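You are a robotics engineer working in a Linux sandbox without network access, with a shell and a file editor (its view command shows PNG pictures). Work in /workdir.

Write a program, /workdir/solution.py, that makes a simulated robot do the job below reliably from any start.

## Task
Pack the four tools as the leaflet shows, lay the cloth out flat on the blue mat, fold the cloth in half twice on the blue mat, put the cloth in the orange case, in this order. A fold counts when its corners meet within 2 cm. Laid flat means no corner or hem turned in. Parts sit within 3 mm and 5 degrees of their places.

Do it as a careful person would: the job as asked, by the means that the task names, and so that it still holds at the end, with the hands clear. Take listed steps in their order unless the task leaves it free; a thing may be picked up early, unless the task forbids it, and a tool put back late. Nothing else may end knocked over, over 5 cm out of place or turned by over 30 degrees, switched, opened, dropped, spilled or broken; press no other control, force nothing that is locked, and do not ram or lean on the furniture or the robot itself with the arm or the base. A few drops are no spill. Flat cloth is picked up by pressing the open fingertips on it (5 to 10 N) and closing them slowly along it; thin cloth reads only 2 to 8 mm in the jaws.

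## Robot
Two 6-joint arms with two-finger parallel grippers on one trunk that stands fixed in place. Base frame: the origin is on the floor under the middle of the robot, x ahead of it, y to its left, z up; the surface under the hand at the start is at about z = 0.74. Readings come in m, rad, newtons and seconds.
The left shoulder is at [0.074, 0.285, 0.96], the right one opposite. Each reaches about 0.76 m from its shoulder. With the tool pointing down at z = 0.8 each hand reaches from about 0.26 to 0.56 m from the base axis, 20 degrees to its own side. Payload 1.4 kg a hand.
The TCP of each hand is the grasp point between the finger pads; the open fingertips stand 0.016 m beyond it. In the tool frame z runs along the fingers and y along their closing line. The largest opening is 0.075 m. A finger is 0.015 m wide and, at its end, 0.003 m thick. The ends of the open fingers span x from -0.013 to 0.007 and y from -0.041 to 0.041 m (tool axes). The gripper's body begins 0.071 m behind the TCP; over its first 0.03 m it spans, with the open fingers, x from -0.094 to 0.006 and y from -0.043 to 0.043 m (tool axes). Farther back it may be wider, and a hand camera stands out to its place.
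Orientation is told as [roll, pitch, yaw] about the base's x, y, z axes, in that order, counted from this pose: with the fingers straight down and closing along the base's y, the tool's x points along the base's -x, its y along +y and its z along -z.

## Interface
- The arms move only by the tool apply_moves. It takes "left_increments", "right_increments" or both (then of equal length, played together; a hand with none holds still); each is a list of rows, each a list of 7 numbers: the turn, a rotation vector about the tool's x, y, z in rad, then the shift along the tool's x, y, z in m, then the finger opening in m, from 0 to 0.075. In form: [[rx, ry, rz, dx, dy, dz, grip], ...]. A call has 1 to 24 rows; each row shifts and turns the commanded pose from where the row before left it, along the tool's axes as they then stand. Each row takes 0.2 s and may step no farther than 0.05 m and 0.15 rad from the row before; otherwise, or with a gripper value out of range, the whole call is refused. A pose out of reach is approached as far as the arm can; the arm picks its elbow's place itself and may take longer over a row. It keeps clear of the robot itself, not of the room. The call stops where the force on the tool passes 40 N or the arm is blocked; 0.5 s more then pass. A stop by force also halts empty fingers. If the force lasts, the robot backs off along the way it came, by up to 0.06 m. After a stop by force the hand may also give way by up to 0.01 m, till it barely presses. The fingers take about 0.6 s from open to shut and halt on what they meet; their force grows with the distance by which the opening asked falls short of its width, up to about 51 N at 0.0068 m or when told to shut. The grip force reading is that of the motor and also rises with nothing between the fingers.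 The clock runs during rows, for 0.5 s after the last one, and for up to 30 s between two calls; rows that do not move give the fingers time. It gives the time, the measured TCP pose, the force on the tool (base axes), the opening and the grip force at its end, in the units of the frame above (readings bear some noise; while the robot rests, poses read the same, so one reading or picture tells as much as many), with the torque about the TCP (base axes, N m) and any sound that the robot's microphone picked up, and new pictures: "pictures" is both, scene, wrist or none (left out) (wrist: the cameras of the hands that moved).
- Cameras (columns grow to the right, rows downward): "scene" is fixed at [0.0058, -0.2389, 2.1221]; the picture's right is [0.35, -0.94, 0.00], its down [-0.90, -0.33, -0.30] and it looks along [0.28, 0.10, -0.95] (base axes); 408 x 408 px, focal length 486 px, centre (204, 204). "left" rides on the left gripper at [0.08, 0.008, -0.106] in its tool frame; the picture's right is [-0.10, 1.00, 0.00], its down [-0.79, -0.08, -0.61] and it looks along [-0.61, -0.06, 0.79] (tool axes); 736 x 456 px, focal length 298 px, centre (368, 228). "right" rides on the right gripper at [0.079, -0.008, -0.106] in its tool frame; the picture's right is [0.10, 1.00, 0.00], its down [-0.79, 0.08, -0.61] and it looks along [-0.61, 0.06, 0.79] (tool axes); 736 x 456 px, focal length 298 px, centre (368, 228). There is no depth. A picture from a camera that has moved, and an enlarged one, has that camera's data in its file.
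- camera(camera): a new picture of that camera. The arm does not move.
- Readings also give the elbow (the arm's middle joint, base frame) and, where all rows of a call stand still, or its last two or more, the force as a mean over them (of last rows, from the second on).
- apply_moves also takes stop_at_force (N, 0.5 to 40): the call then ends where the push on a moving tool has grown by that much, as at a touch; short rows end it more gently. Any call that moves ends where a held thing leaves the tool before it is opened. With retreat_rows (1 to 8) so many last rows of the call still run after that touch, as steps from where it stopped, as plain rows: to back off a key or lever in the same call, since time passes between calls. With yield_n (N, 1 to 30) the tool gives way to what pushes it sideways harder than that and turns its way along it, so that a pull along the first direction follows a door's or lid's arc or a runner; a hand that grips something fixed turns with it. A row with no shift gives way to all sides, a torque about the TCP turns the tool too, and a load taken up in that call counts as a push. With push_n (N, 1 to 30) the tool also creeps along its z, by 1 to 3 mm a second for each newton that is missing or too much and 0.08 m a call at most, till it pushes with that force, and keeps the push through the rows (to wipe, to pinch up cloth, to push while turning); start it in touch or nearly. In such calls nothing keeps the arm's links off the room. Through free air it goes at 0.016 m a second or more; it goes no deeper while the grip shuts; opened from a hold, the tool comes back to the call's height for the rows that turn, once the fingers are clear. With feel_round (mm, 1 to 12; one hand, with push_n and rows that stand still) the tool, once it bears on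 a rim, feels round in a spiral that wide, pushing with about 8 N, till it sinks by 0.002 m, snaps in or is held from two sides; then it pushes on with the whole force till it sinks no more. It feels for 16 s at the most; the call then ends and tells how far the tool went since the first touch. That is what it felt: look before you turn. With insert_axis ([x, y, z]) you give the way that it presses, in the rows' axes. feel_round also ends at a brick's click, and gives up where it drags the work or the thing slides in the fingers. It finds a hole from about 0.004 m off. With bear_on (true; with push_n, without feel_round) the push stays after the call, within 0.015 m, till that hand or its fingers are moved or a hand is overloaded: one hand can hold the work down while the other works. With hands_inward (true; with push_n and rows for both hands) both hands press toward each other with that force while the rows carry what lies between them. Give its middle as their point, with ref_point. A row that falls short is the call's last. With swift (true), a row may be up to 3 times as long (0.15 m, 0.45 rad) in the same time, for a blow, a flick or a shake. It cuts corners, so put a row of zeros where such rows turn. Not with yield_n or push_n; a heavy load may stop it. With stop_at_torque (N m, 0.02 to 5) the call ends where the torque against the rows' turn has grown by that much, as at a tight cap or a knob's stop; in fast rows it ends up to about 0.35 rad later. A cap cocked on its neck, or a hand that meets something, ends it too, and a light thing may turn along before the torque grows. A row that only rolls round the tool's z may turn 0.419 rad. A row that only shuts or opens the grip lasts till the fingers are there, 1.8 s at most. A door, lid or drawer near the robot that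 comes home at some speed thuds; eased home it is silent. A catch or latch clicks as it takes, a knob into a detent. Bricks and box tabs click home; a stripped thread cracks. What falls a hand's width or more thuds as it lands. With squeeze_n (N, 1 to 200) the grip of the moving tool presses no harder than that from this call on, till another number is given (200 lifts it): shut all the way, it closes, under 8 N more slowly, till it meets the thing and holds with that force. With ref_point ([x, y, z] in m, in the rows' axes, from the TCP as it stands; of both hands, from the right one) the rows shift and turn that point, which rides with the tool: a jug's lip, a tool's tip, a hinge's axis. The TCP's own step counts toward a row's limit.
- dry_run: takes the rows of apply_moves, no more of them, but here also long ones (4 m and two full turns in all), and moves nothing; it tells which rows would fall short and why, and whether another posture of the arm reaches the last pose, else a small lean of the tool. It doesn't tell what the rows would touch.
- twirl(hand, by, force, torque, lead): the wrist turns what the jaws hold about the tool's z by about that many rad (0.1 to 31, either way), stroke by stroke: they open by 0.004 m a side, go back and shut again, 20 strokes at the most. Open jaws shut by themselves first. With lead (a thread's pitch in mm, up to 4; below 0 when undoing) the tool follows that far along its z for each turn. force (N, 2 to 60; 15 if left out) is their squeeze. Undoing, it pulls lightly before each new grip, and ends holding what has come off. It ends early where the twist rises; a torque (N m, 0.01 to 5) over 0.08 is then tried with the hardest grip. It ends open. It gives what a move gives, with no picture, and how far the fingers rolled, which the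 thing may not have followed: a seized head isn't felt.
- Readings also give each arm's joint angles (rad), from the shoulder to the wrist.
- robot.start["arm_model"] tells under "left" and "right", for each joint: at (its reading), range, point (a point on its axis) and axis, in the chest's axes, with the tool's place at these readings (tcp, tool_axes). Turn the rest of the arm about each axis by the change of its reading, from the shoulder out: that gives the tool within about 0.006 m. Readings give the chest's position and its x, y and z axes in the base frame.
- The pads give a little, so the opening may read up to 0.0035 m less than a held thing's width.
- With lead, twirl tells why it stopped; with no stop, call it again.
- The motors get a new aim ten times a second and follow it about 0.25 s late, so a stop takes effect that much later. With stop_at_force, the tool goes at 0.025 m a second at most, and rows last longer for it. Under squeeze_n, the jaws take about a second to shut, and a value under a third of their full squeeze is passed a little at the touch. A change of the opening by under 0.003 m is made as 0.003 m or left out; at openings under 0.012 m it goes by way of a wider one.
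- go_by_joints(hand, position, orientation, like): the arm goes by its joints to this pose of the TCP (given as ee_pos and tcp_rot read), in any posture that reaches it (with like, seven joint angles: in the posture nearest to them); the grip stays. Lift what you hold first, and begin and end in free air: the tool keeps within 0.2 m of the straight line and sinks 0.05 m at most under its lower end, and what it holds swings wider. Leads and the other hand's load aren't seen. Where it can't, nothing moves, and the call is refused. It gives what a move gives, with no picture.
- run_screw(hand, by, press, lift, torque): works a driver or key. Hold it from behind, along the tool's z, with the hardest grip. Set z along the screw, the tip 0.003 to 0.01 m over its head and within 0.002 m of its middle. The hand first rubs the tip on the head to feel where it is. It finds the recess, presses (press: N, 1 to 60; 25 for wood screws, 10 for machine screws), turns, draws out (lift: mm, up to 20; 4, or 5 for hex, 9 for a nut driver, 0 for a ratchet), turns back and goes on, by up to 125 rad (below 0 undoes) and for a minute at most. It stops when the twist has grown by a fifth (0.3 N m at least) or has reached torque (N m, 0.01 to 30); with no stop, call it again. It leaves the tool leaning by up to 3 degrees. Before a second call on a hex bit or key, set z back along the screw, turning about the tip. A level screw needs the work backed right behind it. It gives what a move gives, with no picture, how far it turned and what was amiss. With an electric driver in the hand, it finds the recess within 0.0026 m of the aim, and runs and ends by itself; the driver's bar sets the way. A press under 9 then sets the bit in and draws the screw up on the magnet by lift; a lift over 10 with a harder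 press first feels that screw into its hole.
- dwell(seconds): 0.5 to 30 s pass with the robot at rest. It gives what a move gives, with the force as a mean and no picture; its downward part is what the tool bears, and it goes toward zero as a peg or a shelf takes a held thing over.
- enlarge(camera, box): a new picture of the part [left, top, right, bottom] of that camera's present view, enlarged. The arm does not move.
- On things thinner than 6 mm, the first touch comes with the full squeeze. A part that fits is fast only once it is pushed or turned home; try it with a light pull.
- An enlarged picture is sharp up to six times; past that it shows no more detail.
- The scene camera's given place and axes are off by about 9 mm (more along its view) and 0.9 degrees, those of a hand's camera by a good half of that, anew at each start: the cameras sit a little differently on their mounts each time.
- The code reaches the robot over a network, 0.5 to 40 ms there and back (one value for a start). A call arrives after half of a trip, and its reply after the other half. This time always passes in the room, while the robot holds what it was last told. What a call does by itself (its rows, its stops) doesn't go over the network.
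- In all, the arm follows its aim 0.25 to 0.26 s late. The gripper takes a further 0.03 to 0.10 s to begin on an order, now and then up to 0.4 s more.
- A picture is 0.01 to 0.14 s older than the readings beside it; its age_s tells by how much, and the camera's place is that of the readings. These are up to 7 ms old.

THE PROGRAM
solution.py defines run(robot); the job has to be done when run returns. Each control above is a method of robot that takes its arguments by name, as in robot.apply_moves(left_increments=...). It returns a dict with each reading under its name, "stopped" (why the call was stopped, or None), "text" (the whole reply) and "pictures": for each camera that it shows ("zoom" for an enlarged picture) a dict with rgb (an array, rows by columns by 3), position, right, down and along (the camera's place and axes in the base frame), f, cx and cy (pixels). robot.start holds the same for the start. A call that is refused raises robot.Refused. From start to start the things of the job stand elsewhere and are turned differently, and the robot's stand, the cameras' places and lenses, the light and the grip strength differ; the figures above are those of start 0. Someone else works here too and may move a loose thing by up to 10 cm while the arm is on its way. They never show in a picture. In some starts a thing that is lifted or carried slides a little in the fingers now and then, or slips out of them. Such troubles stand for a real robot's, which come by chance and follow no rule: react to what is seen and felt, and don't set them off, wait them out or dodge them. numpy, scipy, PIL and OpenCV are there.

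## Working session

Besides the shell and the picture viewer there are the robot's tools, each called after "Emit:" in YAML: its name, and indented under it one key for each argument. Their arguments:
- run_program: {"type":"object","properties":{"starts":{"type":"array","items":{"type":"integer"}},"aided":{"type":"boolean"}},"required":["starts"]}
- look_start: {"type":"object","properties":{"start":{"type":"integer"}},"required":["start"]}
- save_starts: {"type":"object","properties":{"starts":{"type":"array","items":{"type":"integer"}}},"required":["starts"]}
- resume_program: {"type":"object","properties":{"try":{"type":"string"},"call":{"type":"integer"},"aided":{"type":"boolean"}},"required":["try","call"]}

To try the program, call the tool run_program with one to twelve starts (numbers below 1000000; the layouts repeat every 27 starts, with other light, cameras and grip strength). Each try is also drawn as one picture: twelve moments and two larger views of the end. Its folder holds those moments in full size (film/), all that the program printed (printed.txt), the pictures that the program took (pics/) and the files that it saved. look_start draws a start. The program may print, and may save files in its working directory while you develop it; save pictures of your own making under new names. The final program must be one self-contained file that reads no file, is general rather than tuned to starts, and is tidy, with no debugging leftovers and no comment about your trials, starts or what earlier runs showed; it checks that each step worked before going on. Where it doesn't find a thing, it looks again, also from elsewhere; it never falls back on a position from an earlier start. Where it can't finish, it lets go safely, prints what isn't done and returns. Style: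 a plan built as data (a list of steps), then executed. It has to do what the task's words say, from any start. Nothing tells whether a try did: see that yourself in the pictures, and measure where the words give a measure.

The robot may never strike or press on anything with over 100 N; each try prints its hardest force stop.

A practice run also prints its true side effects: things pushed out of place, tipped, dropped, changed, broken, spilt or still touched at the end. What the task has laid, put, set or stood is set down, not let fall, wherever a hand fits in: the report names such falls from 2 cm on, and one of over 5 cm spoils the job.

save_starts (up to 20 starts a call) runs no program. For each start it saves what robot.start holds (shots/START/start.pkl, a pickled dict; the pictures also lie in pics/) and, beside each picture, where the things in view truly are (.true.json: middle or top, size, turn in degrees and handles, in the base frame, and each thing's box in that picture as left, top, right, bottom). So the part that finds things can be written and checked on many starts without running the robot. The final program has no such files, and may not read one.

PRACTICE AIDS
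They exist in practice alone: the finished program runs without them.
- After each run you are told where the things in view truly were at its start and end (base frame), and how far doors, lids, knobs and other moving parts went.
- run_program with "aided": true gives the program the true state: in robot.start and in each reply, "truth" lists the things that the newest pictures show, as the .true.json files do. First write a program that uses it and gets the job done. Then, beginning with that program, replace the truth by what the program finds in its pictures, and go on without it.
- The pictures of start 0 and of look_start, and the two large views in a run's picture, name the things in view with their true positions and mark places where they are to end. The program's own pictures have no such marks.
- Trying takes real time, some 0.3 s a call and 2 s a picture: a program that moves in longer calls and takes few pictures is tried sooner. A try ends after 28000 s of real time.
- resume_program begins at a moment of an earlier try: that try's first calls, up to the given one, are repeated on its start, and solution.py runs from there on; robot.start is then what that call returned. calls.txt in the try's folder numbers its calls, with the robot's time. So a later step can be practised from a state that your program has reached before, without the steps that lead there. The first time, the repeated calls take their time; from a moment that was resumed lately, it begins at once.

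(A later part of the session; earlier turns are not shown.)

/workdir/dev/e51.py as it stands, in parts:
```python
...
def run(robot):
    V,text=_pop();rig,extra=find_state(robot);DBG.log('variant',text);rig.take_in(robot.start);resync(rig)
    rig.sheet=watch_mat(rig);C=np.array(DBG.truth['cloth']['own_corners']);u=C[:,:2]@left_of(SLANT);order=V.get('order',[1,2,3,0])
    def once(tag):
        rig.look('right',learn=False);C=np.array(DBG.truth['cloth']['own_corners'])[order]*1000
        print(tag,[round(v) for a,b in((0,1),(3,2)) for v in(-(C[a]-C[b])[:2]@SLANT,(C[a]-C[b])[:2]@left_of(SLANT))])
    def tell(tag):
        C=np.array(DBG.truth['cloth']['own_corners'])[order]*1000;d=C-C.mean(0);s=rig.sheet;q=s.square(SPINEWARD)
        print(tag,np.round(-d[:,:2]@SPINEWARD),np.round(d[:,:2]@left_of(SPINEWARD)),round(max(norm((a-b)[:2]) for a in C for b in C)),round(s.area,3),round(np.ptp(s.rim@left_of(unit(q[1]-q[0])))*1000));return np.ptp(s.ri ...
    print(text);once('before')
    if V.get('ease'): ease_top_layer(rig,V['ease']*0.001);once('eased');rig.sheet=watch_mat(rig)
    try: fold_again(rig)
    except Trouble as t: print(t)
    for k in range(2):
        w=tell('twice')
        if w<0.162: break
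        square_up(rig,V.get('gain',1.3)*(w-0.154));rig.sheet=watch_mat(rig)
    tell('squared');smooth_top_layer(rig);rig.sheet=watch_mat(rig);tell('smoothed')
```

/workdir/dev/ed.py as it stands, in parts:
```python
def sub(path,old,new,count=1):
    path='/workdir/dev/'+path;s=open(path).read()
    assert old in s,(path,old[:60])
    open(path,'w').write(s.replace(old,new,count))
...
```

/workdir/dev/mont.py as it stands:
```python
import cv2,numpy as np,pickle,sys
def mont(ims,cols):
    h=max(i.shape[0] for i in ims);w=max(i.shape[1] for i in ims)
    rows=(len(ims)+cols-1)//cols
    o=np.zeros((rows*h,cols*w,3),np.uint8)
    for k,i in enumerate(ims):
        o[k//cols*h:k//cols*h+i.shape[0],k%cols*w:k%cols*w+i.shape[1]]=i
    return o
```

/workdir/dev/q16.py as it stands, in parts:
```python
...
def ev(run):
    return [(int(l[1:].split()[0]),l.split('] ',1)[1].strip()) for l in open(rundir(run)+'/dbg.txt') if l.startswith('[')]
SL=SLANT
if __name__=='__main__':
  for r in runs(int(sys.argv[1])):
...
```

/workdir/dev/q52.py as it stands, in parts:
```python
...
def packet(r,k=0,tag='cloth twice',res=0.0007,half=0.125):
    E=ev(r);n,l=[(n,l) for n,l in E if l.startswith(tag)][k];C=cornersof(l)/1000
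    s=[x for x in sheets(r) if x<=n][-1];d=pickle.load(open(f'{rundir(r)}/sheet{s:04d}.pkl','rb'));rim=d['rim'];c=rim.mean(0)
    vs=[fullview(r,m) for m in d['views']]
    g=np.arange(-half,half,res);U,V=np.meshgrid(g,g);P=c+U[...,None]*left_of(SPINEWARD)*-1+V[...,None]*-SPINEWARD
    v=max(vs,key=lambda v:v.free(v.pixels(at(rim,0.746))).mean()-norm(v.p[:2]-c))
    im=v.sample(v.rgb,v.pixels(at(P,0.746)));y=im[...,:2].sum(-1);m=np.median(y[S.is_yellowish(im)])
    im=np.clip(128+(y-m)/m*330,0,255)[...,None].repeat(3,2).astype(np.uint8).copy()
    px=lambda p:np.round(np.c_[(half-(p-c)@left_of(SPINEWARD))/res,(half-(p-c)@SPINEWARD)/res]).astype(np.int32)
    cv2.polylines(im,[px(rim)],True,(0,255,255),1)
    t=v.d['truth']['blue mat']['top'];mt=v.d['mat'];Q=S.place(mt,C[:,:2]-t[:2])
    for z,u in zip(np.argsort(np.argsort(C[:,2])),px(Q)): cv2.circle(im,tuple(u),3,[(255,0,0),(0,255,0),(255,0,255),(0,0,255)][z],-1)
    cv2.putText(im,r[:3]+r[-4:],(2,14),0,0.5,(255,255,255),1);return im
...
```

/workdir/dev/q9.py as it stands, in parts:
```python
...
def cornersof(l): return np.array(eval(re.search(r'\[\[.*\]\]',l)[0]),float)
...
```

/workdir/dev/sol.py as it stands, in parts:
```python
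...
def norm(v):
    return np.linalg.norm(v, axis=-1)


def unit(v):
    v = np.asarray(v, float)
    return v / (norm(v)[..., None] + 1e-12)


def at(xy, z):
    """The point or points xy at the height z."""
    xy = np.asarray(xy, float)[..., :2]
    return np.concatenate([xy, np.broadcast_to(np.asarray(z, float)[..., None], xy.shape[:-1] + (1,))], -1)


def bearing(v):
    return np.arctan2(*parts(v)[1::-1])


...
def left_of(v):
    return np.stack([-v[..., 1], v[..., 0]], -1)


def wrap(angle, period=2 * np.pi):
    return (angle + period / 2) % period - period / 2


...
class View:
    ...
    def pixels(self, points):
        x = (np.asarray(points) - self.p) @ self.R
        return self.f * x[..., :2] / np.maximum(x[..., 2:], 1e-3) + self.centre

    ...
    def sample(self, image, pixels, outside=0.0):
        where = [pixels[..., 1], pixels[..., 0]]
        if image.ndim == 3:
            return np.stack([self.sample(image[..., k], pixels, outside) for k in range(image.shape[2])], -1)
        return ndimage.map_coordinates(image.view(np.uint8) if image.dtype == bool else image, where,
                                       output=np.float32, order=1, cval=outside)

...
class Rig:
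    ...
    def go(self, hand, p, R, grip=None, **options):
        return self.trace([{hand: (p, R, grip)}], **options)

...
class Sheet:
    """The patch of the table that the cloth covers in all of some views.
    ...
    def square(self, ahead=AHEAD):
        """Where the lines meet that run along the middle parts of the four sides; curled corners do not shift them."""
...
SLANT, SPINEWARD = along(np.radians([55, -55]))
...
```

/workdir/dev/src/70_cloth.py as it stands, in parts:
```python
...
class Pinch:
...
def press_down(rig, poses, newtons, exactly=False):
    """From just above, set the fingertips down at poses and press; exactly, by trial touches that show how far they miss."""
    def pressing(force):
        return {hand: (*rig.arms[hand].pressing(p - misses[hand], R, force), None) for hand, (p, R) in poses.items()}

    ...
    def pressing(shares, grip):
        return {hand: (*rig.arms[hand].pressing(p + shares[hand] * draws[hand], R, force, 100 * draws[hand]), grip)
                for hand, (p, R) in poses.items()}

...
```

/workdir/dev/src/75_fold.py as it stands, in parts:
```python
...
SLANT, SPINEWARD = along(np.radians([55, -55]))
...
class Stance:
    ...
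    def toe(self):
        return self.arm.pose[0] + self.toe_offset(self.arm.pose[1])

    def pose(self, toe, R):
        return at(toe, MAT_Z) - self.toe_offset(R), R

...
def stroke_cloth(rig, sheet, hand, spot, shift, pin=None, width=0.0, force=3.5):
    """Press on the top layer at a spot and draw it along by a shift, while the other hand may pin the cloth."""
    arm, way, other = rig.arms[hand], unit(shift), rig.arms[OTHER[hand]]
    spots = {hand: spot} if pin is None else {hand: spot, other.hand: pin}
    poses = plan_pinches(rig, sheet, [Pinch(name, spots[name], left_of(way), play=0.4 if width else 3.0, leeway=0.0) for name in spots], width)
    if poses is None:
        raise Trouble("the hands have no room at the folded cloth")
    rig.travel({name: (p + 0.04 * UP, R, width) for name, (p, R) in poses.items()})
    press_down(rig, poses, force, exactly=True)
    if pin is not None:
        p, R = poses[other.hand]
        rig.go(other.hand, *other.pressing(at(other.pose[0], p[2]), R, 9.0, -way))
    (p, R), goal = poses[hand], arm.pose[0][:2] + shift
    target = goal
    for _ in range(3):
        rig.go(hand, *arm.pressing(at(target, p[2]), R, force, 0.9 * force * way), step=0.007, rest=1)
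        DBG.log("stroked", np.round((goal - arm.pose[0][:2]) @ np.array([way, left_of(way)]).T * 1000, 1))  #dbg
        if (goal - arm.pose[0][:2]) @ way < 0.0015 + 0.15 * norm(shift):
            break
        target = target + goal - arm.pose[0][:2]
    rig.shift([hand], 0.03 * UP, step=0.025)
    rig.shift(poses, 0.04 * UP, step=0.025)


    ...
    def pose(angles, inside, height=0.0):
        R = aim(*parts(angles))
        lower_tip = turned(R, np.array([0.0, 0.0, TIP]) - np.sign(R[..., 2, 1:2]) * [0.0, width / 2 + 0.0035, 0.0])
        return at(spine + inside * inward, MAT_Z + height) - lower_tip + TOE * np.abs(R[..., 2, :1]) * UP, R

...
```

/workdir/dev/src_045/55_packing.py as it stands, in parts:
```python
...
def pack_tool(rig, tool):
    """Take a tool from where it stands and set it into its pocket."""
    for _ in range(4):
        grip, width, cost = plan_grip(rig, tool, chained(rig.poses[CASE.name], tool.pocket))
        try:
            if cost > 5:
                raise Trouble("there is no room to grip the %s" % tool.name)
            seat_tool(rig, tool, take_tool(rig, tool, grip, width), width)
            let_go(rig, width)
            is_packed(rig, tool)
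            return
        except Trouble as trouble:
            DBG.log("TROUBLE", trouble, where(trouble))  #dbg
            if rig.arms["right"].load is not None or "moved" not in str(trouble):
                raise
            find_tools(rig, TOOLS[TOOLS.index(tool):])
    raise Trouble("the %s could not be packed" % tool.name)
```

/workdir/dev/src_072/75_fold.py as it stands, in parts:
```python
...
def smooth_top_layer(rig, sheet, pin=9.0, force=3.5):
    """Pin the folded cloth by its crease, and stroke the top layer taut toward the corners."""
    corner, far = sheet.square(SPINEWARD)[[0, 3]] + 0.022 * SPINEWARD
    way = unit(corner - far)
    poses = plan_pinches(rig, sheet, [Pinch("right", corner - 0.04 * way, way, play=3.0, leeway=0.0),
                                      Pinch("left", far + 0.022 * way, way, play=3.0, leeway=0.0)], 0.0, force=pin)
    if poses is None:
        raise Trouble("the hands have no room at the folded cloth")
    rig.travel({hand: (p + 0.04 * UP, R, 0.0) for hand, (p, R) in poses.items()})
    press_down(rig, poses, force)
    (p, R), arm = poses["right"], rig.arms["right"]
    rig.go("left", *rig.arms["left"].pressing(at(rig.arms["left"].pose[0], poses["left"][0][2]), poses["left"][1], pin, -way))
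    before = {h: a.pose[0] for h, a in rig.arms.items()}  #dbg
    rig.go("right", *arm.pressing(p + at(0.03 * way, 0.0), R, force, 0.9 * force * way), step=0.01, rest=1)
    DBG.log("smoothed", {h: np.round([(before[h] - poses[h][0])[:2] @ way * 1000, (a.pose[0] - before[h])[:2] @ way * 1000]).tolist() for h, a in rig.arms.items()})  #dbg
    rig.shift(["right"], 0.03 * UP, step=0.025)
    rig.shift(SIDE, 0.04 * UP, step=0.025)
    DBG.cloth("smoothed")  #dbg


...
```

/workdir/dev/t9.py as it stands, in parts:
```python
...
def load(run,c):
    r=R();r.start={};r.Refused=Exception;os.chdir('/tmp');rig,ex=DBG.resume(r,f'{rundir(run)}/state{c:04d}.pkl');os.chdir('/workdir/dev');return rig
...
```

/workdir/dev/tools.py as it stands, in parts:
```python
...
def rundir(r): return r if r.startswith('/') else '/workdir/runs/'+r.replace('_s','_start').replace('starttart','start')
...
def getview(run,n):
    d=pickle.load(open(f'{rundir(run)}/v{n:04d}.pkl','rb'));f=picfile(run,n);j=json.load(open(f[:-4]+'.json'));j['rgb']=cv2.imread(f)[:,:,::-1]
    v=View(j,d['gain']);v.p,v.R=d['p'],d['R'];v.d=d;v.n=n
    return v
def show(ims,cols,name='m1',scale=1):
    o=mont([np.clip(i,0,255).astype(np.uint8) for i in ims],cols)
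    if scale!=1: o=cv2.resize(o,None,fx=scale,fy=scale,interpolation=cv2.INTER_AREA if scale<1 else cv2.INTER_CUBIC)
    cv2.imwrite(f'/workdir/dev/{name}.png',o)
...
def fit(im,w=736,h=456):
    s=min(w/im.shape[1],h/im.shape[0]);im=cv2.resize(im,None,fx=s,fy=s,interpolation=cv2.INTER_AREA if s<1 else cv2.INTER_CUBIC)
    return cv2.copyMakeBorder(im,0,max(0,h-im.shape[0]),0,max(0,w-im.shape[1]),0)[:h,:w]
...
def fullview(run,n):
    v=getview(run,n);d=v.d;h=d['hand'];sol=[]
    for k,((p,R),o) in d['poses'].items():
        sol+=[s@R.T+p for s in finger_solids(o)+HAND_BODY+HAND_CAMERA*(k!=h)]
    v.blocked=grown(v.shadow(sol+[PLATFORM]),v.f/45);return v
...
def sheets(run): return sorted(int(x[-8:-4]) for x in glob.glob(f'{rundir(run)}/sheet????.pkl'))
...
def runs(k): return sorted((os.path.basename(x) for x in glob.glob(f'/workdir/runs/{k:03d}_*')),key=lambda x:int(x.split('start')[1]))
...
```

Emit:
resume_program:
  try: "058_start110"
  call: 193
  aided: true

```text
start 110: the program ran to its end; ended at 493 s after 89 calls; force stops 0; side effects: none; picture: runs/073_start110/film.png
truly, at the start (base frame, m): screen spray middle [0.632, -0.193, 0.793], turned 69.0 degrees; module puller middle [0.444, -0.443, 0.772], turned 116.0 degrees; dusting brush middle [0.7, -0.346, 0.785], turned -54.0 degrees; pocket torch middle [0.633, -0.304, 0.782], turned 54.0 degrees; cloth middle [0.461, 0.434, 0.763], its own corners [[0.353, 0.464, 0.741], [0.417, 0.401, 0.74], [0.546, 0.362, 0.741], [0.45, 0.505, 0.741]], 22% lying open; blue mat top [0.41, 0.06, 0.742], turned -90.0 degrees; orange case top [0.338, -0.275, 0.744], turned -90.0 degrees; service case middle [0.375, -0.275, 0.758], turned -90.0 degrees; brush holder middle [0.57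, -0.245, 0.749], turned -90.0 degrees
truly, at the end (base frame, m): screen spray middle [0.632, -0.193, 0.793], turned 69.0 degrees; module puller middle [0.444, -0.443, 0.772], turned 116.0 degrees; dusting brush middle [0.7, -0.346, 0.785], turned -54.0 degrees; pocket torch middle [0.633, -0.304, 0.782], turned 54.0 degrees; cloth middle [0.37, 0.067, 0.746], its own corners [[0.278, 0.1, 0.744], [0.263, 0.091, 0.747], [0.269, 0.083, 0.743], [0.283, 0.101, 0.745]], 26% lying open; blue mat top [0.41, 0.06, 0.742], turned -90.0 degrees; orange case top [0.338, -0.275, 0.744], turned -90.0 degrees; service case middle [0.375, -0.275, 0.758], turned -90.0 degrees; brush holder middle [0.57, -0.245, 0.749], turned -90.0 degrees
/runs/058_start110/state0193.pkl
ease=0
before [1, 4, -2, 1]
twice [ 1. -8.  5.  1.] [-1.  2.  3. -4.] 13 0.252 162
twice [ 2. -8.  3.  2.] [-6. -5.  8.  3.] 18 0.24 163
squared [ 3. -7.  1.  2.] [-11. -11.  15.   6.] 27 0.244 169
smoothed [ 4. -6.  0.  2.] [-10. -10.  12.   7.] 23 0.244 169
```

```bash
cd /workdir/dev; cat queue.txt; grep -v "register\|travel\|viewp\|settle" /workdir/runs/073_start110/dbg.txt | cut -c1-170 | tail -48
```

```text
ease=8
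[193 0s 895r] variant ease=0
[204 377s 913r] plan [[53.0, 31.0], [-125.0, 18.0]] 0.0 0.01
[207 384s 921r] line [7.6, 7.2] 0.023 0.01
[208 386s 924r] pressed 5.0 {'right': [2.0, 1.0, 2.0]}
[209 386s 925r] line [3.2, 3.6] 0.04 0.015
[209 386s 925r] toe right [-2.2 -1.1 -0.1  0.   2.2] [53. -5. -0.]
[210 388s 930r] pressed 5.0 {'right': [2.0, 0.0, 2.0]}
[211 388s 931r] line [4.8, 4.0] 0.038 0.014
[211 388s 931r] toe right [-3.8 -0.6 -1.1  0.   2.3] [53. -6. -0.]
[213 390s 936r] line [3.2, 4.8] 0.035 0.015
[213 390s 936r] toe right [-3.8 -0.8  0.6  0.   2.3] [53. -7.  0.]
[215 391s 941r] line [9.2, 10.4] 0.036 0.017
[215 391s 941r] toe right [-2.2 -1.1  2.6  0.   2.2] [53. -7.  0.]
[217 392s 947r] line [8.0, 6.4] 0.042 0.017
[217 392s 947r] toe right [ 3.  -1.9  3.   6.4  2.3] [53. -7.  0.]
[217 392s 947r] cloth bared [[257, 73, 743], [504, -117, 743], [507, -117, 743], [260, 69, 743]] 0.51 0.753
[219 394s 953r] line [8.4, 4.8] 0.06 0.019
[219 394s 953r] toe right [ 3.  -0.1 -2.1  4.8 -1.2] [52. 30.  0.]
[222 396s 962r] line [13.2, 17.2] 0.016 0.007
[223 398s 969r] pressed 18.0 {'left': [-3.0, -0.0, -2.0]}
[224 398s 970r] line [3.2, 4.0] 0.041 0.017
[224 398s 970r] toe left [ 4.2 -2.4 -7.3  3.2 -2.3] [-125.   18.   -1.]
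[225 400s 977r] shut {'right': (0.0063, [-1.0, 1.0, -1.0]), 'left': (0.0019, [-4.0, 2.0, -3.0])}
[227 402s 987r] beneath 0.0 [0.0019, 0.0021]
[227 402s 987r] cloth pinched [[266, 60, 743], [494, -99, 743], [494, -95, 744], [271, 59, 744]] 0.44 0.784
[229 408s 1007r] cloth hung [[243, 119, 781], [247, 128, 778], [255, 103, 780], [243, 130, 783]] 0.1 0.94
[230 412s 1025r] cloth laid [[259, 87, 743], [262, 89, 743], [269, 83, 743], [264, 95, 745]] 0.25 0.773
[232 416s 1036r] cloth released [[259, 88, 743], [262, 90, 743], [269, 84, 743], [263, 95, 745]] 0.26 0.77
[238 423s 1048r] cloth twice [[259, 88, 743], [262, 90, 743], [269, 84, 743], [263, 95, 745]] 0.26 0.77
[239 425s 1049r] checkpoint 239 sheet_views
[239 425s 1049r] sides [142 139 154 149] [-3  3 -6 -2] [ 5  5 17  5] 0.252 [0.358 0.074]
[239 425s 1049r] plan [[0.0, 0.0], [0.0, 0.0]] 0.0 0.0
[241 429s 1055r] touch {'left': [-1.3, -1.0], 'right': [1.9, -0.7]}
[242 430s 1058r] pressed 3.5 {'left': [-1.0, -1.0, 2.0], 'right': [2.0, -1.0, 4.0]}
[244 432s 1071r] stroked [-7.1  2. ]
[246 434s 1081r] cloth squared [[270, 96, 744], [263, 91, 743], [269, 83, 743], [274, 100, 745]] 0.26 0.775
[252 440s 1092r] plan [[0.0, 0.0], [0.0, 0.0]] 0.0 0.0
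[254 445s 1101r] touch {'left': [0.6, 2.6], 'right': [2.0, 0.4]}
[255 447s 1109r] touch {'left': [-0.1, -0.7], 'right': [-0.6, -1.7]}
[256 448s 1113r] pressed 3.5 {'left': [-0.0, -1.0, 2.0], 'right': [-1.0, -2.0, 4.0]}
[258 451s 1126r] stroked [-4.7  1.8]
[260 453s 1135r] cloth squared [[278, 100, 744], [263, 91, 748], [269, 83, 743], [286, 104, 745]] 0.26 0.773
[266 460s 1148r] plan [[147.0, 6.0], [72.0, -21.0]] 0.01 0.22
[269 473s 1167r] touch {'right': [1.2, -0.4], 'left': [0.7, 1.3]}
[270 474s 1171r] pressed 3.5 {'right': [1.0, -1.0, 4.0], 'left': [0.0, 1.0, 2.0]}
[272 477s 1189r] stroked [7.7 0.1]
[273 479s 1197r] stroked [2.6 0.6]
[275 481s 1209r] cloth smoothed [[278, 100, 744], [263, 91, 747], [269, 83, 743], [283, 101, 745]] 0.26 0.772
```

```bash
cd /workdir/dev; cat > q53.py <<'E'
from tools import *
from q16 import ev,cornersof
import sol as S
def packet(r,s,res=0.0007,half=0.125,which=None):
    d=pickle.load(open(f'{rundir(r)}/sheet{s:04d}.pkl','rb'));rim=d['rim'];c=rim.mean(0);out=[]
    g=np.arange(-half,half,res);U,V=np.meshgrid(g,g);P=c+U[...,None]*left_of(SPINEWARD)*-1+V[...,None]*-SPINEWARD
    for m in d['views'][:4]:
        v=fullview(r,m);im=np.clip(v.sample(v.rgb,v.pixels(at(P,0.744)))[...,::-1]*1.1,0,255).astype(np.uint8).copy()
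        px=lambda p:np.round(np.c_[(half-(p-c)@left_of(SPINEWARD))/res,(half-(p-c)@SPINEWARD)/res]).astype(np.int32)
        cv2.polylines(im,[px(rim)],True,(0,0,255),1);e=px(v.p[None,:2])[0];cv2.line(im,(178,178),tuple(e),(255,255,255),1)
        cv2.putText(im,f'{r[:3]} {m}',(2,14),0,0.5,(255,255,255),1);out.append(im)
    return out
if __name__=='__main__':
    show(sum([packet(a.split(':')[0],int(a.split(':')[1])) for a in sys.argv[1:]],[]),4)
E
ls /workdir/runs/073_start110/sheet*; python q53.py 073_start110:238 073_start110:266
```

```text
/workdir/runs/073_start110/sheet0201.pkl
/workdir/runs/073_start110/sheet0203.pkl
/workdir/runs/073_start110/sheet0238.pkl
/workdir/runs/073_start110/sheet0252.pkl
/workdir/runs/073_start110/sheet0266.pkl
/workdir/runs/073_start110/sheet0282.pkl
```

View /workdir/dev/m1.png

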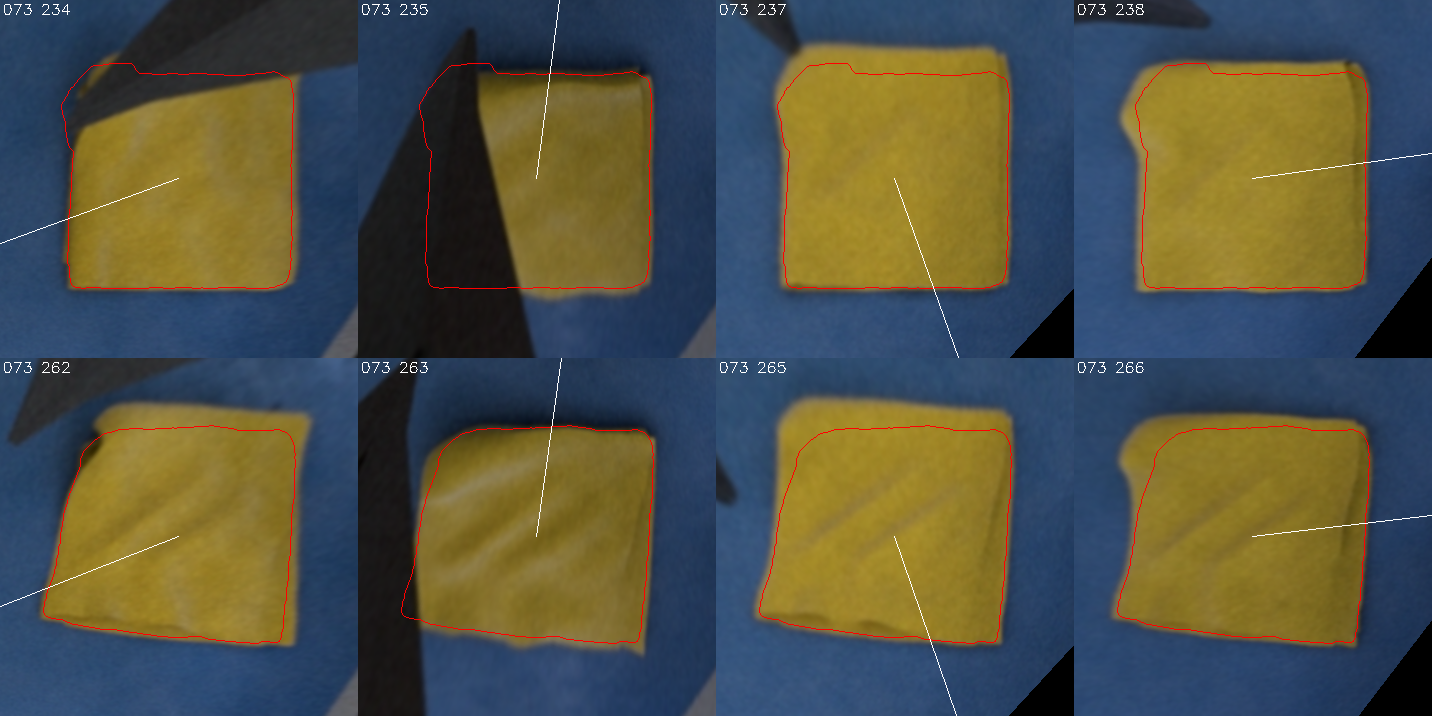

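```bash
cd /workdir/dev; cat > q54.py <<'E'
from q16 import *
from tools import *
import sol as S
rows=[]
for k in sys.argv[1:]:
  for r in runs(int(k)):
    E=ev(r)
    for i,(n,l) in enumerate(E):
        if not l.startswith(('cloth twice','cloth squared')): continue
        s=[x for x in sheets(r) if (x<=n if 'twice' in l else x>n)];s=s[-1] if 'twice' in l else s[0]
        rim=pickle.load(open(f'{rundir(r)}/sheet{s:04d}.pkl','rb'))['rim'];C=cornersof(l)[:,:2];g=max(norm(a-b) for a in C for b in C)
        sh=S.Sheet.__new__(S.Sheet);sh.rim=rim
        try: q=sh.square(SPINEWARD)
        except: continue
        way=unit(q[1]-q[0]);u=(rim-q[0])@way;v=(rim-q[0])@left_of(way);a=cv2.contourArea((rim*1000).astype(np.float32))/308**2
        W=[np.ptp(v[u<t])*1000 for t in(0.03,0.06,0.085)];ang=np.degrees([wrap(bearing(q[3]-q[0])-bearing(way)-np.pi/2),wrap(bearing(q[2]-q[3])-bearing(way))])
        c=(C/1000-C.mean(0)/1000)
        rows.append((g,f"{r[1:3]} {r[-3:]} g{g:3.0f} lat{np.ptp(c@left_of(way))*1000:3.0f} len{np.ptp(c@way)*1000:3.0f} a{a:.3f} W{np.round(W).astype(int)} ang{np.round(ang).astype(int)} L{np.ptp(u)*1000:.0f} b{np.round([norm(rim-p).min()*1000 for p in q]).astype(int)}"))
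print('\n'.join(x for g,x in sorted(rows)))
E
python q54.py 56 58 71 73
```

```text
58 114 g  4 lat  4 len  3 a0.239 W[155 155 155] ang[4 0] L156 b[2 4 4 5]
58 129 g 10 lat  8 len  9 a0.241 W[157 157 157] ang[1 1] L157 b[3 2 6 2]
56 129 g 11 lat  7 len 10 a0.236 W[151 153 153] ang[1 4] L156 b[6 9 7 5]
73 110 g 13 lat  7 len 12 a0.247 W[157 157 157] ang[1 2] L157 b[ 5  2 17  3]
56 123 g 13 lat 10 len 11 a0.242 W[162 162 162] ang[-2 -3] L155 b[ 8  2 11  1]
58 117 g 13 lat 13 len  9 a0.237 W[160 161 161] ang[ 0 -3] L153 b[ 5  4 18  6]
58 111 g 13 lat 13 len  8 a0.245 W[156 156 156] ang[-2 -2] L168 b[ 4  3 17  4]
56 110 g 14 lat  6 len 13 a0.238 W[156 156 156] ang[-1 -1] L152 b[4 5 6 5]
58 130 g 15 lat  8 len 14 a0.240 W[156 157 158] ang[-1 -1] L155 b[ 6  2 13  3]
73 110 g 18 lat 14 len 12 a0.236 W[163 163 163] ang[-1 -8] L151 b[ 6  7 10  5]
71 129 g 19 lat 19 len 11 a0.236 W[158 159 159] ang[-4 -3] L154 b[ 9  3 17  6]
71 125 g 21 lat 19 len 10 a0.237 W[168 170 170] ang[ -6 -11] L153 b[11  5  9 11]
71 125 g 21 lat 20 len 11 a0.242 W[167 171 171] ang[ -6 -12] L164 b[12  2 11 12]
71 111 g 22 lat 21 len 11 a0.233 W[149 166 166] ang[ -8 -11] L157 b[11  3 10 18]
71 129 g 22 lat 21 len 11 a0.234 W[152 153 153] ang[-5  1] L163 b[10  3 14  5]
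56 130 g 25 lat 21 len 15 a0.233 W[154 155 155] ang[-2 -7] L158 b[4 2 6 4]
58 125 g 25 lat 24 len 17 a0.235 W[151 152 152] ang[-4  4] L163 b[ 6  5 14  4]
73 110 g 27 lat 26 len 10 a0.240 W[168 169 169] ang[-2 -9] L150 b[ 5 10  9  7]
56 127 g 30 lat 29 len  5 a0.235 W[155 158 158] ang[-2 -3] L158 b[ 4  4 22 10]
56 111 g 31 lat 19 len 28 a0.239 W[160 160 160] ang[-2 -3] L164 b[ 5  1 22  3]
56 117 g 32 lat 23 len 24 a0.243 W[163 165 165] ang[-6 -7] L163 b[11  9 16 10]
58 110 g 35 lat 32 len 14 a0.251 W[154 164 164] ang[ 1 -5] L166 b[ 4  6  6 12]
71 110 g 36 lat 32 len 19 a0.240 W[153 154 154] ang[-2  2] L174 b[ 5  1 30  2]
58 120 g 37 lat 34 len 14 a0.258 W[156 165 165] ang[  0 -10] L173 b[ 3  1 13 18]
56 114 g 38 lat 35 len 23 a0.232 W[164 164 164] ang[-7 -3] L155 b[13  8  1  3]
71 121 g 40 lat 31 len 25 a0.267 W[154 161 167] ang[-2 -5] L181 b[ 6  2 14 16]
71 121 g 42 lat 33 len 27 a0.263 W[154 163 167] ang[-1 -3] L170 b[ 6  4  9 15]
71 130 g 54 lat 43 len 45 a0.244 W[142 152 157] ang[2 8] L168 b[ 7 11 30  6]
71 123 g115 lat109 len 59 a0.270 W[ 90 160 161] ang[-6 -3] L204 b[50  2 29 19]
```

```bash
cd /workdir/dev; python - <<'E'
from ed import *
p='src/75_fold.py'
sub(p,"0.9 * force * way), step=0.007","0.4 * force * way), step=0.007")
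sub(p,"    press_down(rig, poses, force, exactly=True)\n","    press_down(rig, poses, force)\n")
sub(p,"        target = target + goal - arm.pose[0][:2]","        target = target + 0.8 * (goal - arm.pose[0][:2])")
sub(p,"    for _ in range(3):\n        rig.go(hand, *arm.pressing(at(target","    for _ in range(4):\n        rig.go(hand, *arm.pressing(at(target")
sub('e51.py',"return np.ptp(s.rim@left_of(unit(q[1]-q[0])))","return np.ptp((s.rim@left_of(unit(q[1]-q[0])))[(s.rim-q[0])@unit(q[1]-q[0])<0.085])")
sub('e51.py',"range(2)","range(1)")
E
printf 'ease=8\nease=8\n' > queue.txt; python build.py x0.py e51.py
```

```text
(no output)
```

Emit:
resume_program:
  try: "058_start110"
  call: 193
  aided: true

```text
start 110: the program ran to its end; ended at 436 s after 60 calls; force stops 0; side effects: none; picture: runs/074_start110/film.png
truly, at the start (base frame, m): screen spray middle [0.632, -0.193, 0.793], turned 69.0 degrees; module puller middle [0.444, -0.443, 0.772], turned 116.0 degrees; dusting brush middle [0.7, -0.346, 0.785], turned -54.0 degrees; pocket torch middle [0.633, -0.304, 0.782], turned 54.0 degrees; cloth middle [0.461, 0.434, 0.763], its own corners [[0.353, 0.464, 0.741], [0.417, 0.401, 0.74], [0.546, 0.362, 0.741], [0.45, 0.505, 0.741]], 22% lying open; blue mat top [0.41, 0.06, 0.742], turned -90.0 degrees; orange case top [0.338, -0.275, 0.744], turned -90.0 degrees; service case middle [0.375, -0.275, 0.758], turned -90.0 degrees; brush holder middle [0.57, -0.245, 0.749], turned -90.0 degrees
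truly, at the end (base frame, m): screen spray middle [0.632, -0.193, 0.793], turned 69.0 degrees; module puller middle [0.444, -0.443, 0.772], turned 116.0 degrees; dusting brush middle [0.7, -0.346, 0.785], turned -54.0 degrees; cloth middle [0.42, 0.03, 0.745], its own corners [[0.258, 0.073, 0.743], [0.504, -0.117, 0.743], [0.495, -0.13, 0.743], [0.249, 0.057, 0.743]], 51% lying open; blue mat top [0.41, 0.06, 0.742], turned -90.0 degrees; orange case top [0.338, -0.275, 0.744], turned -90.0 degrees; brush holder middle [0.57, -0.245, 0.749], turned -90.0 degrees; service case middle [0.375, -0.275, 0.758], turned -90.0 degrees; case leaflet middle [0.773, -0.053, 0.873], turned -89.0 degrees
/runs/058_start110/state0193.pkl
ease=8
before [1, 4, -2, 1]
eased [-12, 2, -6, 0]
the lower layer could not be bared
twice [-146. -151.  145.  151.] [ 53.  38. -52. -39.] 311 0.505 165
squared [-146. -151.  145.  151.] [ 53.  38. -52. -39.] 311 0.505 165
smoothed [-145. -150.  144.  152.] [ 54.  39. -55. -38.] 312 0.503 159
```

```bash
cd /workdir/dev; grep -v "register\|travel\|viewp\|settle" /workdir/runs/074_start110/dbg.txt | cut -c1-150 | sed -n 2,34p; cat > q55.py <<'E'
from tools import *
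r=sys.argv[1];ims=[]
for n in map(int,sys.argv[2:]):
    v=getview(r,n);im=fit(np.clip(v.rgb[...,::-1]*1.2,0,255).astype(np.uint8),480,300).copy();cv2.putText(im,str(n),(2,14),0,0.5,(255,255,255),1);ims.append(im)
show(ims,3)
E
```

```text
[204 378s 16r] plan [[51.0, 24.0]] 0.02 0.19
[206 383s 21r] pressed 3.5 {'right': [0.0, -3.0, 3.0]}
[207 384s 25r] stroked [ 6.4 -0. ]
[208 385s 27r] stroked [ 4.  -0.4]
[209 386s 29r] stroked [ 2.1 -0.1]
[211 388s 33r] cloth eased [[257, 73, 743], [504, -117, 743], [499, -128, 743], [253, 68, 743]] 0.51 0.759
[218 396s 45r] plan [[51.0, 28.0], [-126.0, 20.0]] 0.0 0.01
[220 400s 49r] line [3.6, 6.4] 0.025 0.01
[221 402s 52r] pressed 5.0 {'right': [3.0, 2.0, 2.0]}
[222 402s 53r] line [12.4, 7.6] 0.037 0.015
[222 402s 53r] toe right [-2.2 -1.4 -0.1  0.   1.9] [51. -5. -0.]
[223 404s 59r] pressed 5.0 {'right': [-0.0, -2.0, 2.0]}
[224 404s 60r] line [6.0, 5.2] 0.038 0.015
[224 404s 60r] toe right [-9.4 -0.2 -1.   0.   1.7] [51. -6. -0.]
[225 406s 65r] pressed 5.0 {'right': [2.0, -1.0, 2.0]}
[226 406s 65r] line [8.8, 8.0] 0.038 0.015
[226 406s 65r] toe right [-3.8 -1.  -1.6  0.   1.6] [51. -6. -0.]
[228 407s 70r] line [3.6, 7.6] 0.04 0.017
[228 407s 70r] toe right [-3.4 -1.2 -0.4  3.6  2. ] [51. -7. -0.]
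[230 408s 74r] line [3.2, 10.8] 0.04 0.016
[230 408s 74r] toe right [-3.8 -0.8  0.3  0.   1.8] [51. -7.  0.]
[232 410s 77r] line [14.8, 8.0] 0.038 0.016
[232 410s 77r] toe right [-3.4 -0.7  0.2  0.   2. ] [51. -9.  0.]
[234 411s 81r] line [8.0, 7.2] 0.041 0.015
[234 411s 81r] toe right [-3.4 -0.7  1.5  7.2  1.9] [ 51. -10.   0.]
[236 412s 86r] line [12.0, 7.6] 0.042 0.016
[236 412s 86r] toe right [-3.8 -1.2  6.9  7.6  2. ] [ 51. -10.   0.]
[238 413s 90r] line [10.4, 5.6] 0.043 0.017
[238 413s 90r] toe right [-3.8 -1.6 13.2  5.6  1.8] [ 51. -10.   0.]
[238 413s 90r] cloth bared [[258, 73, 743], [504, -117, 743], [494, -130, 743], [251, 61, 743]] 0.5 0.758
[240 415s 96r] line [7.2, 6.4] 0.031 0.011
[240 415s 96r] toe right [-4.2 -0.   8.   0.  -1.8] [51. 27.  0.]
[240 415s 97r] plan [[-271.0, 36.0], [-362.0, -12.0]] 0.0 0.49
```

```bash
cd /workdir/dev; cat > q56.py <<'E'
from q16 import *
import re
for k in sys.argv[1:]:
  for r in runs(int(k)):
    E=ev(r);order=[1,2,3,0] if r[-3:]=='110' and int(k)>58 and int(k)!=71 else None;one='';toe={};shut=''
    for n,l in E:
        if l.startswith('cloth flat '):
            F=cornersof(l);far=F[:,0]>F[:,0].mean();left=F[:,1]>F[:,1].mean()
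            try: order=[int(np.flatnonzero((far==f)&(left==s))[0]) for f,s in((1,0),(0,0),(0,1),(1,1))]
            except: order=None
        if l.startswith('variant'): one=l[8:30]
        if l.startswith('toe '): toe[l.split()[1]]=re.findall(r'-?\d+\.?\d*',l)
        if l.startswith('shut'): shut=eval(l[5:])
        if order is None: continue
        def I(x):
            C=cornersof(x)[order];return [round(-(C[a]-C[b])[:2]@SLANT) for a,b in((0,1),(3,2))]
        if l.startswith('cloth once'): one=I(l)
        if l.startswith('cloth bared'): bared=I(l)
        if l.startswith('cloth pinched'): pin=I(l)
        if l.startswith('beneath'): op=re.findall(r'0\.\d+',l)[-2:]
        if l.startswith('cloth twice') and 'left' in toe:
            C=cornersof(l)[order];d=(C-C.mean(0))[:,:2];a=d@left_of(SPINEWARD);b=-d@SPINEWARD;t=toe['left'];s=np.array(shut['left'][1][:2])
            print(r[1:3],r[-3:],'1:',one,'pin',pin,'I',round(a[1]-a[0]),round(a[2]-a[3]),'S',round((a[2]+a[3]-a[0]-a[1])/2),'| toe',t[0],t[1],'rim',t[2],'tilt',t[6],'shut',round(-s@SLANT),round(s@left_of(SLANT)),op,'R',toe.get('right',[0]*5)[:2]);toe={}
E
python q56.py 56 58 71 73 59 60 61 62 63 64 65 66 67 68 69 70
```

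```text
56 110 1: [0, -7] pin [5, 1] I 1 4 S -3 | toe 5.4 1. rim 7.1 tilt 20. shut 0 5 ['0.0027', '0.0036'] R ['6.6', '0.7']
56 111 1: [2, -2] pin [15, 3] I 18 7 S -1 | toe 2.6 0.3 rim -3.8 tilt 22. shut 0 -1 ['0.0017', '0.0029'] R ['3.', '1.6']
56 114 1: [-7, -23] pin [6, -23] I 16 -18 S 17 | toe 3.8 -0.3 rim -3.2 tilt 19. shut 0 0 ['0.002', '0.0024'] R ['3.4', '1.6']
56 117 1: [-11, 0] pin [-2, 1] I -4 -3 S 18 | toe 3. -1.2 rim -2.9 tilt 17. shut -2 -3 ['0.0017', '0.002'] R ['5.4', '0.2']
56 123 1: [-3, -2] pin [7, 2] I 4 5 S 6 | toe 2.6 -2.2 rim -3.6 tilt 21. shut 0 1 ['0.0017', '0.0026'] R ['0.6', '0.8']
56 127 1: [-10, -4] pin [-3, 8] I 12 29 S -2 | toe 2.2 -2.4 rim 0.8 tilt 21. shut -1 2 ['0.0018', '0.0018'] R ['5.', '2.5']
56 129 1: [-7, -12] pin [-1, -1] I -4 7 S 0 | toe 3. 0.6 rim -14. tilt 22. shut 0 4 ['0.0018', '0.0025'] R ['10.6', '-1.2']
56 130 1: [-22, -5] pin [-19, 6] I -16 12 S -7 | toe 2.2 -2.1 rim -2.2 tilt 18. shut 0 4 ['0.0015', '0.0027'] R ['3.8', '5.8']
58 110 1: R2 pin [7, 3] I 13 7 S -23 | toe 3. 0.8 rim -6.9 tilt 18. shut -1 3 ['0.0017', '0.0025'] R ['2.2', '1.5']
58 111 1: R2 pin [4, 2] I 12 12 S 1 | toe 2.2 0.8 rim 0.9 tilt 21. shut 0 4 ['0.0017', '0.0023'] R ['1.4', '2.6']
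58 114 1: R2 pin [2, 2] I -1 2 S -2 | toe 1.4 -0.8 rim -5.1 tilt 18. shut 1 3 ['0.0019', '0.0038'] R ['0.6', '-1.4']
58 117 1: R2 pin [6, 2] I 6 5 S 7 | toe 3.4 -1.7 rim -3.5 tilt 19. shut -1 -5 ['0.0017', '0.0024'] R ['3.4', '-3.6']
58 120 1: R2 pin [2, 8] I 16 11 S -22 | toe 3. 0.6 rim -3.8 tilt 20. shut 0 2 ['0.0019', '0.0022'] R ['0.2', '-0.7']
58 125 1: R2 pin [13, 7] I 22 7 S 10 | toe 3.4 -0.1 rim -4.3 tilt 17. shut 1 3 ['0.0081', '0.0035'] R ['2.2', '-2.1']
58 129 1: R2 pin [3, 6] I 1 8 S 2 | toe 3.4 0.8 rim -8.1 tilt 21. shut 2 2 ['0.0025', '0.0027'] R ['2.2', '1.1']
58 130 1: R2 pin [7, 2] I 3 8 S 2 | toe 1.8 1.1 rim -1.4 tilt 19. shut -1 4 ['0.0018', '0.0024'] R ['3.8', '0.6']
71 110 1: [-5, -1] pin [11, 17] I 10 18 S -17 | toe 3.4 1.5 rim -6.9 tilt 20. shut -1 1 ['0.0023', '0.0023'] R ['3.8', '0.3']
71 111 1: [-1, -3] pin [10, 7] I 14 2 S 14 | toe 3.8 -1.1 rim -1.7 tilt 22. shut 1 -1 ['0.0029', '0.0023'] R ['2.2', '1.8']
71 121 1: [-15, 0] pin [7, 5] I 10 4 S -28 | toe 3. -0.9 rim -13.3 tilt 16. shut 0 -4 ['0.0017', '0.0022'] R ['2.2', '2.8']
71 123 1: [3, 1] pin [6, -3] I -109 -65 S -26 | toe 4.6 -1.1 rim -2. tilt 20. shut 0 2 ['0.0026', '0.0017'] R ['2.6', '1.3']
71 125 1: [4, -4] pin [13, 2] I 11 0 S 14 | toe 4.2 -2.5 rim -3.7 tilt 14. shut -1 -1 ['0.0019', '0.0019'] R ['1.8', '-6.3']
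71 129 1: [-5, -6] pin [15, 6] I 15 12 S 8 | toe 2.2 -2.4 rim -3.6 tilt 17. shut 0 2 ['0.003', '0.0025'] R ['3.4', '-3.4']
71 130 1: [8, 18] pin [20, 33] I 35 44 S -1 | toe 1.8 0.9 rim -9.4 tilt 26. shut 1 2 ['0.0024', '0.0018'] R ['6.6', '0.9']
73 110 1: ease=0 pin [3, 2] I 2 7 S -1 | toe 4.2 -2.4 rim -7.3 tilt 18. shut 1 4 ['0.0019', '0.0021'] R ['3.', '-0.1']
61 110 1: d=25,e=2.5 pin [2, 3] I -5 22 S 14 | toe 23.4 -2.5 rim -3.7 tilt 18. shut 0 2 ['0.0017', '0.0021'] R [0, 0]
62 110 1: d=6,e=2.5,tilt=.18,rel pin [0, 0] I -1 2 S -1 | toe 7. -1.6 rim -6.6 tilt 10. shut -1 6 ['0.0017', '0.0027'] R [0, 0]
65 110 1: d=3,e=2.5,tilt=.22,w=. pin [2, 8] I 4 21 S 13 | toe 3.8 -3. rim -7.2 tilt 13. shut 0 4 ['0.0027', '0.0032'] R [0, 0]
66 110 1: d=3,e=2.5,tilt=.22,w=. pin [6, 3] I 12 5 S -23 | toe 3.8 -2.9 rim -6.5 tilt 13. shut -1 3 ['0.0019', '0.0029'] R [0, 0]
67 110 1: d=3,e=2.5,tilt=.22,w=. pin [7, 3] I 19 8 S -21 | toe 4.2 -2.1 rim -6.8 tilt 13. shut -1 4 ['0.0017', '0.0029'] R [0, 0]
68 110 1: d=3,e=2.5,tilt=.22,w=. pin [1, 6] I 3 9 S 2 | toe 1.4 1. rim -6.1 tilt 13. shut 0 4 ['0.0021', '0.0034'] R [0, 0]
69 110 1: d=3,e=1,tilt=.22,w=.07 pin [1, 5] I -4 13 S 4 | toe 1.8 0.1 rim -6.7 tilt 13. shut -1 3 ['0.0021', '0.0034'] R [0, 0]
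70 110 1: d=5,e=4,tilt=.22,w=.07 pin [4, 10] I 0 20 S 9 | toe 5.8 -2.1 rim -6.6 tilt 12. shut 0 9 ['0.0023', '0.0023'] R [0, 0]
```

```bash
cd /workdir/dev; cat > q57.py <<'E'
from q16 import *
from tools import *
import sol as S
rows=[]
for k in sys.argv[1:]:
  for r in runs(int(k)):
    E=ev(r);order=None
    for i,(n,l) in enumerate(E):
        if l.startswith('cloth flat '):
            F=cornersof(l);far=F[:,0]>F[:,0].mean();left=F[:,1]>F[:,1].mean()
            try: order=[int(np.flatnonzero((far==f)&(left==s))[0]) for f,s in((1,0),(0,0),(0,1),(1,1))]
            except: order=None
        if not l.startswith('cloth once') or order is None: continue
        s=[x for x in sheets(r) if x<=n][-1]
        rim=pickle.load(open(f'{rundir(r)}/sheet{s:04d}.pkl','rb'))['rim'];C=cornersof(l)[order][:,:2];g=max(norm(C[0]-C[1]),norm(C[2]-C[3]))
        sh=S.Sheet.__new__(S.Sheet);sh.rim=rim;q=sh.square(SLANT);a=cv2.contourArea((rim*1000).astype(np.float32))/308**2
        way=unit(q[3]-q[0]);v=(rim-q[0])@way;u=-(rim-q[0])@left_of(way)
        ang=np.degrees([wrap(bearing(q[1]-q[0])-bearing(way)+np.pi/2),wrap(bearing(q[2]-q[3])-bearing(way)+np.pi/2),wrap(bearing(q[2]-q[1])-bearing(way))])
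        off='%4d,%3d/%3d,%3d'%tuple(v for a_,b in((0,1),(3,2)) for v in(-(C[a_]-C[b])@SLANT,(C[a_]-C[b])@left_of(SLANT)))
        rows.append((g,f"{r[1:3]} {r[-3:]} g{g:3.0f} {off} a{a:.3f} W{np.ptp(v[u<0.06])*1000:.0f} L{np.round(norm(np.roll(q,-1,0)-q)*1000).astype(int)} ang{np.round(ang).astype(int)} b{np.round([norm(rim-p).min()*1000 for p in q]).astype(int)}"))
print('\n'.join(x for g,x in sorted(rows)))
E
python q57.py 56 58 71
```

```text
56 123 g  3   -2,  0/ -1, -2 a0.509 W316 L[154 315 153 315] ang[0 0 0] b[4 2 1 5]
58 130 g  4   -2, -3/  0,  0 a0.508 W315 L[157 316 153 313] ang[-1  0  1] b[9 7 2 3]
58 110 g  4    1,  3/ -1,  1 a0.500 W316 L[157 316 148 313] ang[0 1 2] b[7 2 3 5]
71 111 g  4   -1, -3/ -2, -1 a0.507 W316 L[152 312 154 315] ang[-1 -2  0] b[3 1 1 4]
58 111 g  6    0,  5/ -2,  3 a0.498 W319 L[152 314 147 319] ang[ 1 -1  1] b[4 0 2 2]
71 129 g  6   -4,  0/ -5,  0 a0.503 W316 L[150 314 155 314] ang[-1 -1 -1] b[1 1 4 3]
71 110 g  6   -5, -3/ -1,  0 a0.487 W315 L[154 312 145 314] ang[0 0 2] b[8 1 1 4]
58 129 g  7   -1,  1/  0,  6 a0.491 W316 L[149 314 148 314] ang[-2 -2  0] b[4 0 1 7]
56 110 g  7    0, -6/ -6, -1 a0.494 W318 L[157 307 146 318] ang[ 1 -4  2] b[5 2 1 7]
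58 120 g  7    0,  5/  4,  5 a0.511 W317 L[155 316 154 316] ang[-1 -1  0] b[10  1  2  6]
71 125 g  8    4, -6/ -3,  1 a0.508 W313 L[157 315 153 311] ang[-1  1  1] b[6 2 2 3]
58 125 g  8    3, -7/  0, -2 a0.490 W317 L[161 312 140 317] ang[2 0 4] b[ 6 10  4  2]
58 117 g  8   -6, -5/  2,  0 a0.504 W317 L[153 314 151 315] ang[1 0 0] b[6 1 1 6]
56 111 g  9    2, -8/ -2,  5 a0.501 W316 L[152 316 151 314] ang[0 1 0] b[7 1 4 4]
58 114 g  9   -9,  0/ -4,  0 a0.487 W315 L[152 314 146 313] ang[0 0 1] b[8 3 1 6]
71 123 g 11    2,-10/  1,  5 a0.508 W315 L[157 314 153 314] ang[1 1 1] b[6 2 2 5]
56 127 g 11   -9,  0/ -3, 10 a0.485 W316 L[148 313 146 315] ang[-1 -2  0] b[ 4  1  1 13]
56 117 g 13  -10, -6/  0, -5 a0.500 W322 L[149 312 153 323] ang[ 3 -1 -1] b[15  1  2  6]
56 129 g 13   -7,  8/-12,  4 a0.478 W317 L[146 311 142 317] ang[ 2 -1  1] b[5 0 1 7]
71 117 g 13   -4,-12/ -7, -5 a0.485 W322 L[146 310 149 321] ang[ 2 -3 -1] b[8 1 6 8]
71 127 g 17   -4,  3/-15,  5 a0.484 W315 L[149 308 147 314] ang[ 1 -1  0] b[7 1 0 6]
71 121 g 18  -15, -9/  0, -5 a0.493 W318 L[151 312 147 318] ang[4 1 1] b[15  3  0  6]
71 130 g 21    7,-15/ 18,-10 a0.458 W322 L[154 300 139 326] ang[ 4 -6  3] b[ 9  1  1 18]
56 130 g 22  -21,  5/ -5,  4 a0.496 W314 L[156 313 153 311] ang[0 1 0] b[12 11  5  8]
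71 123 g 23   21,  8/  0, 11 a0.501 W322 L[149 307 159 324] ang[ 4 -3 -2] b[12  1  3  9]
56 114 g 27   -6,  2/-23,-14 a0.501 W314 L[157 316 150 310] ang[0 3 1] b[4 4 3 7]
58 121 g 42   -7, -5/ 40, 10 a0.503 W314 L[153 311 153 313] ang[-1 -2  0] b[6 4 2 5]
```

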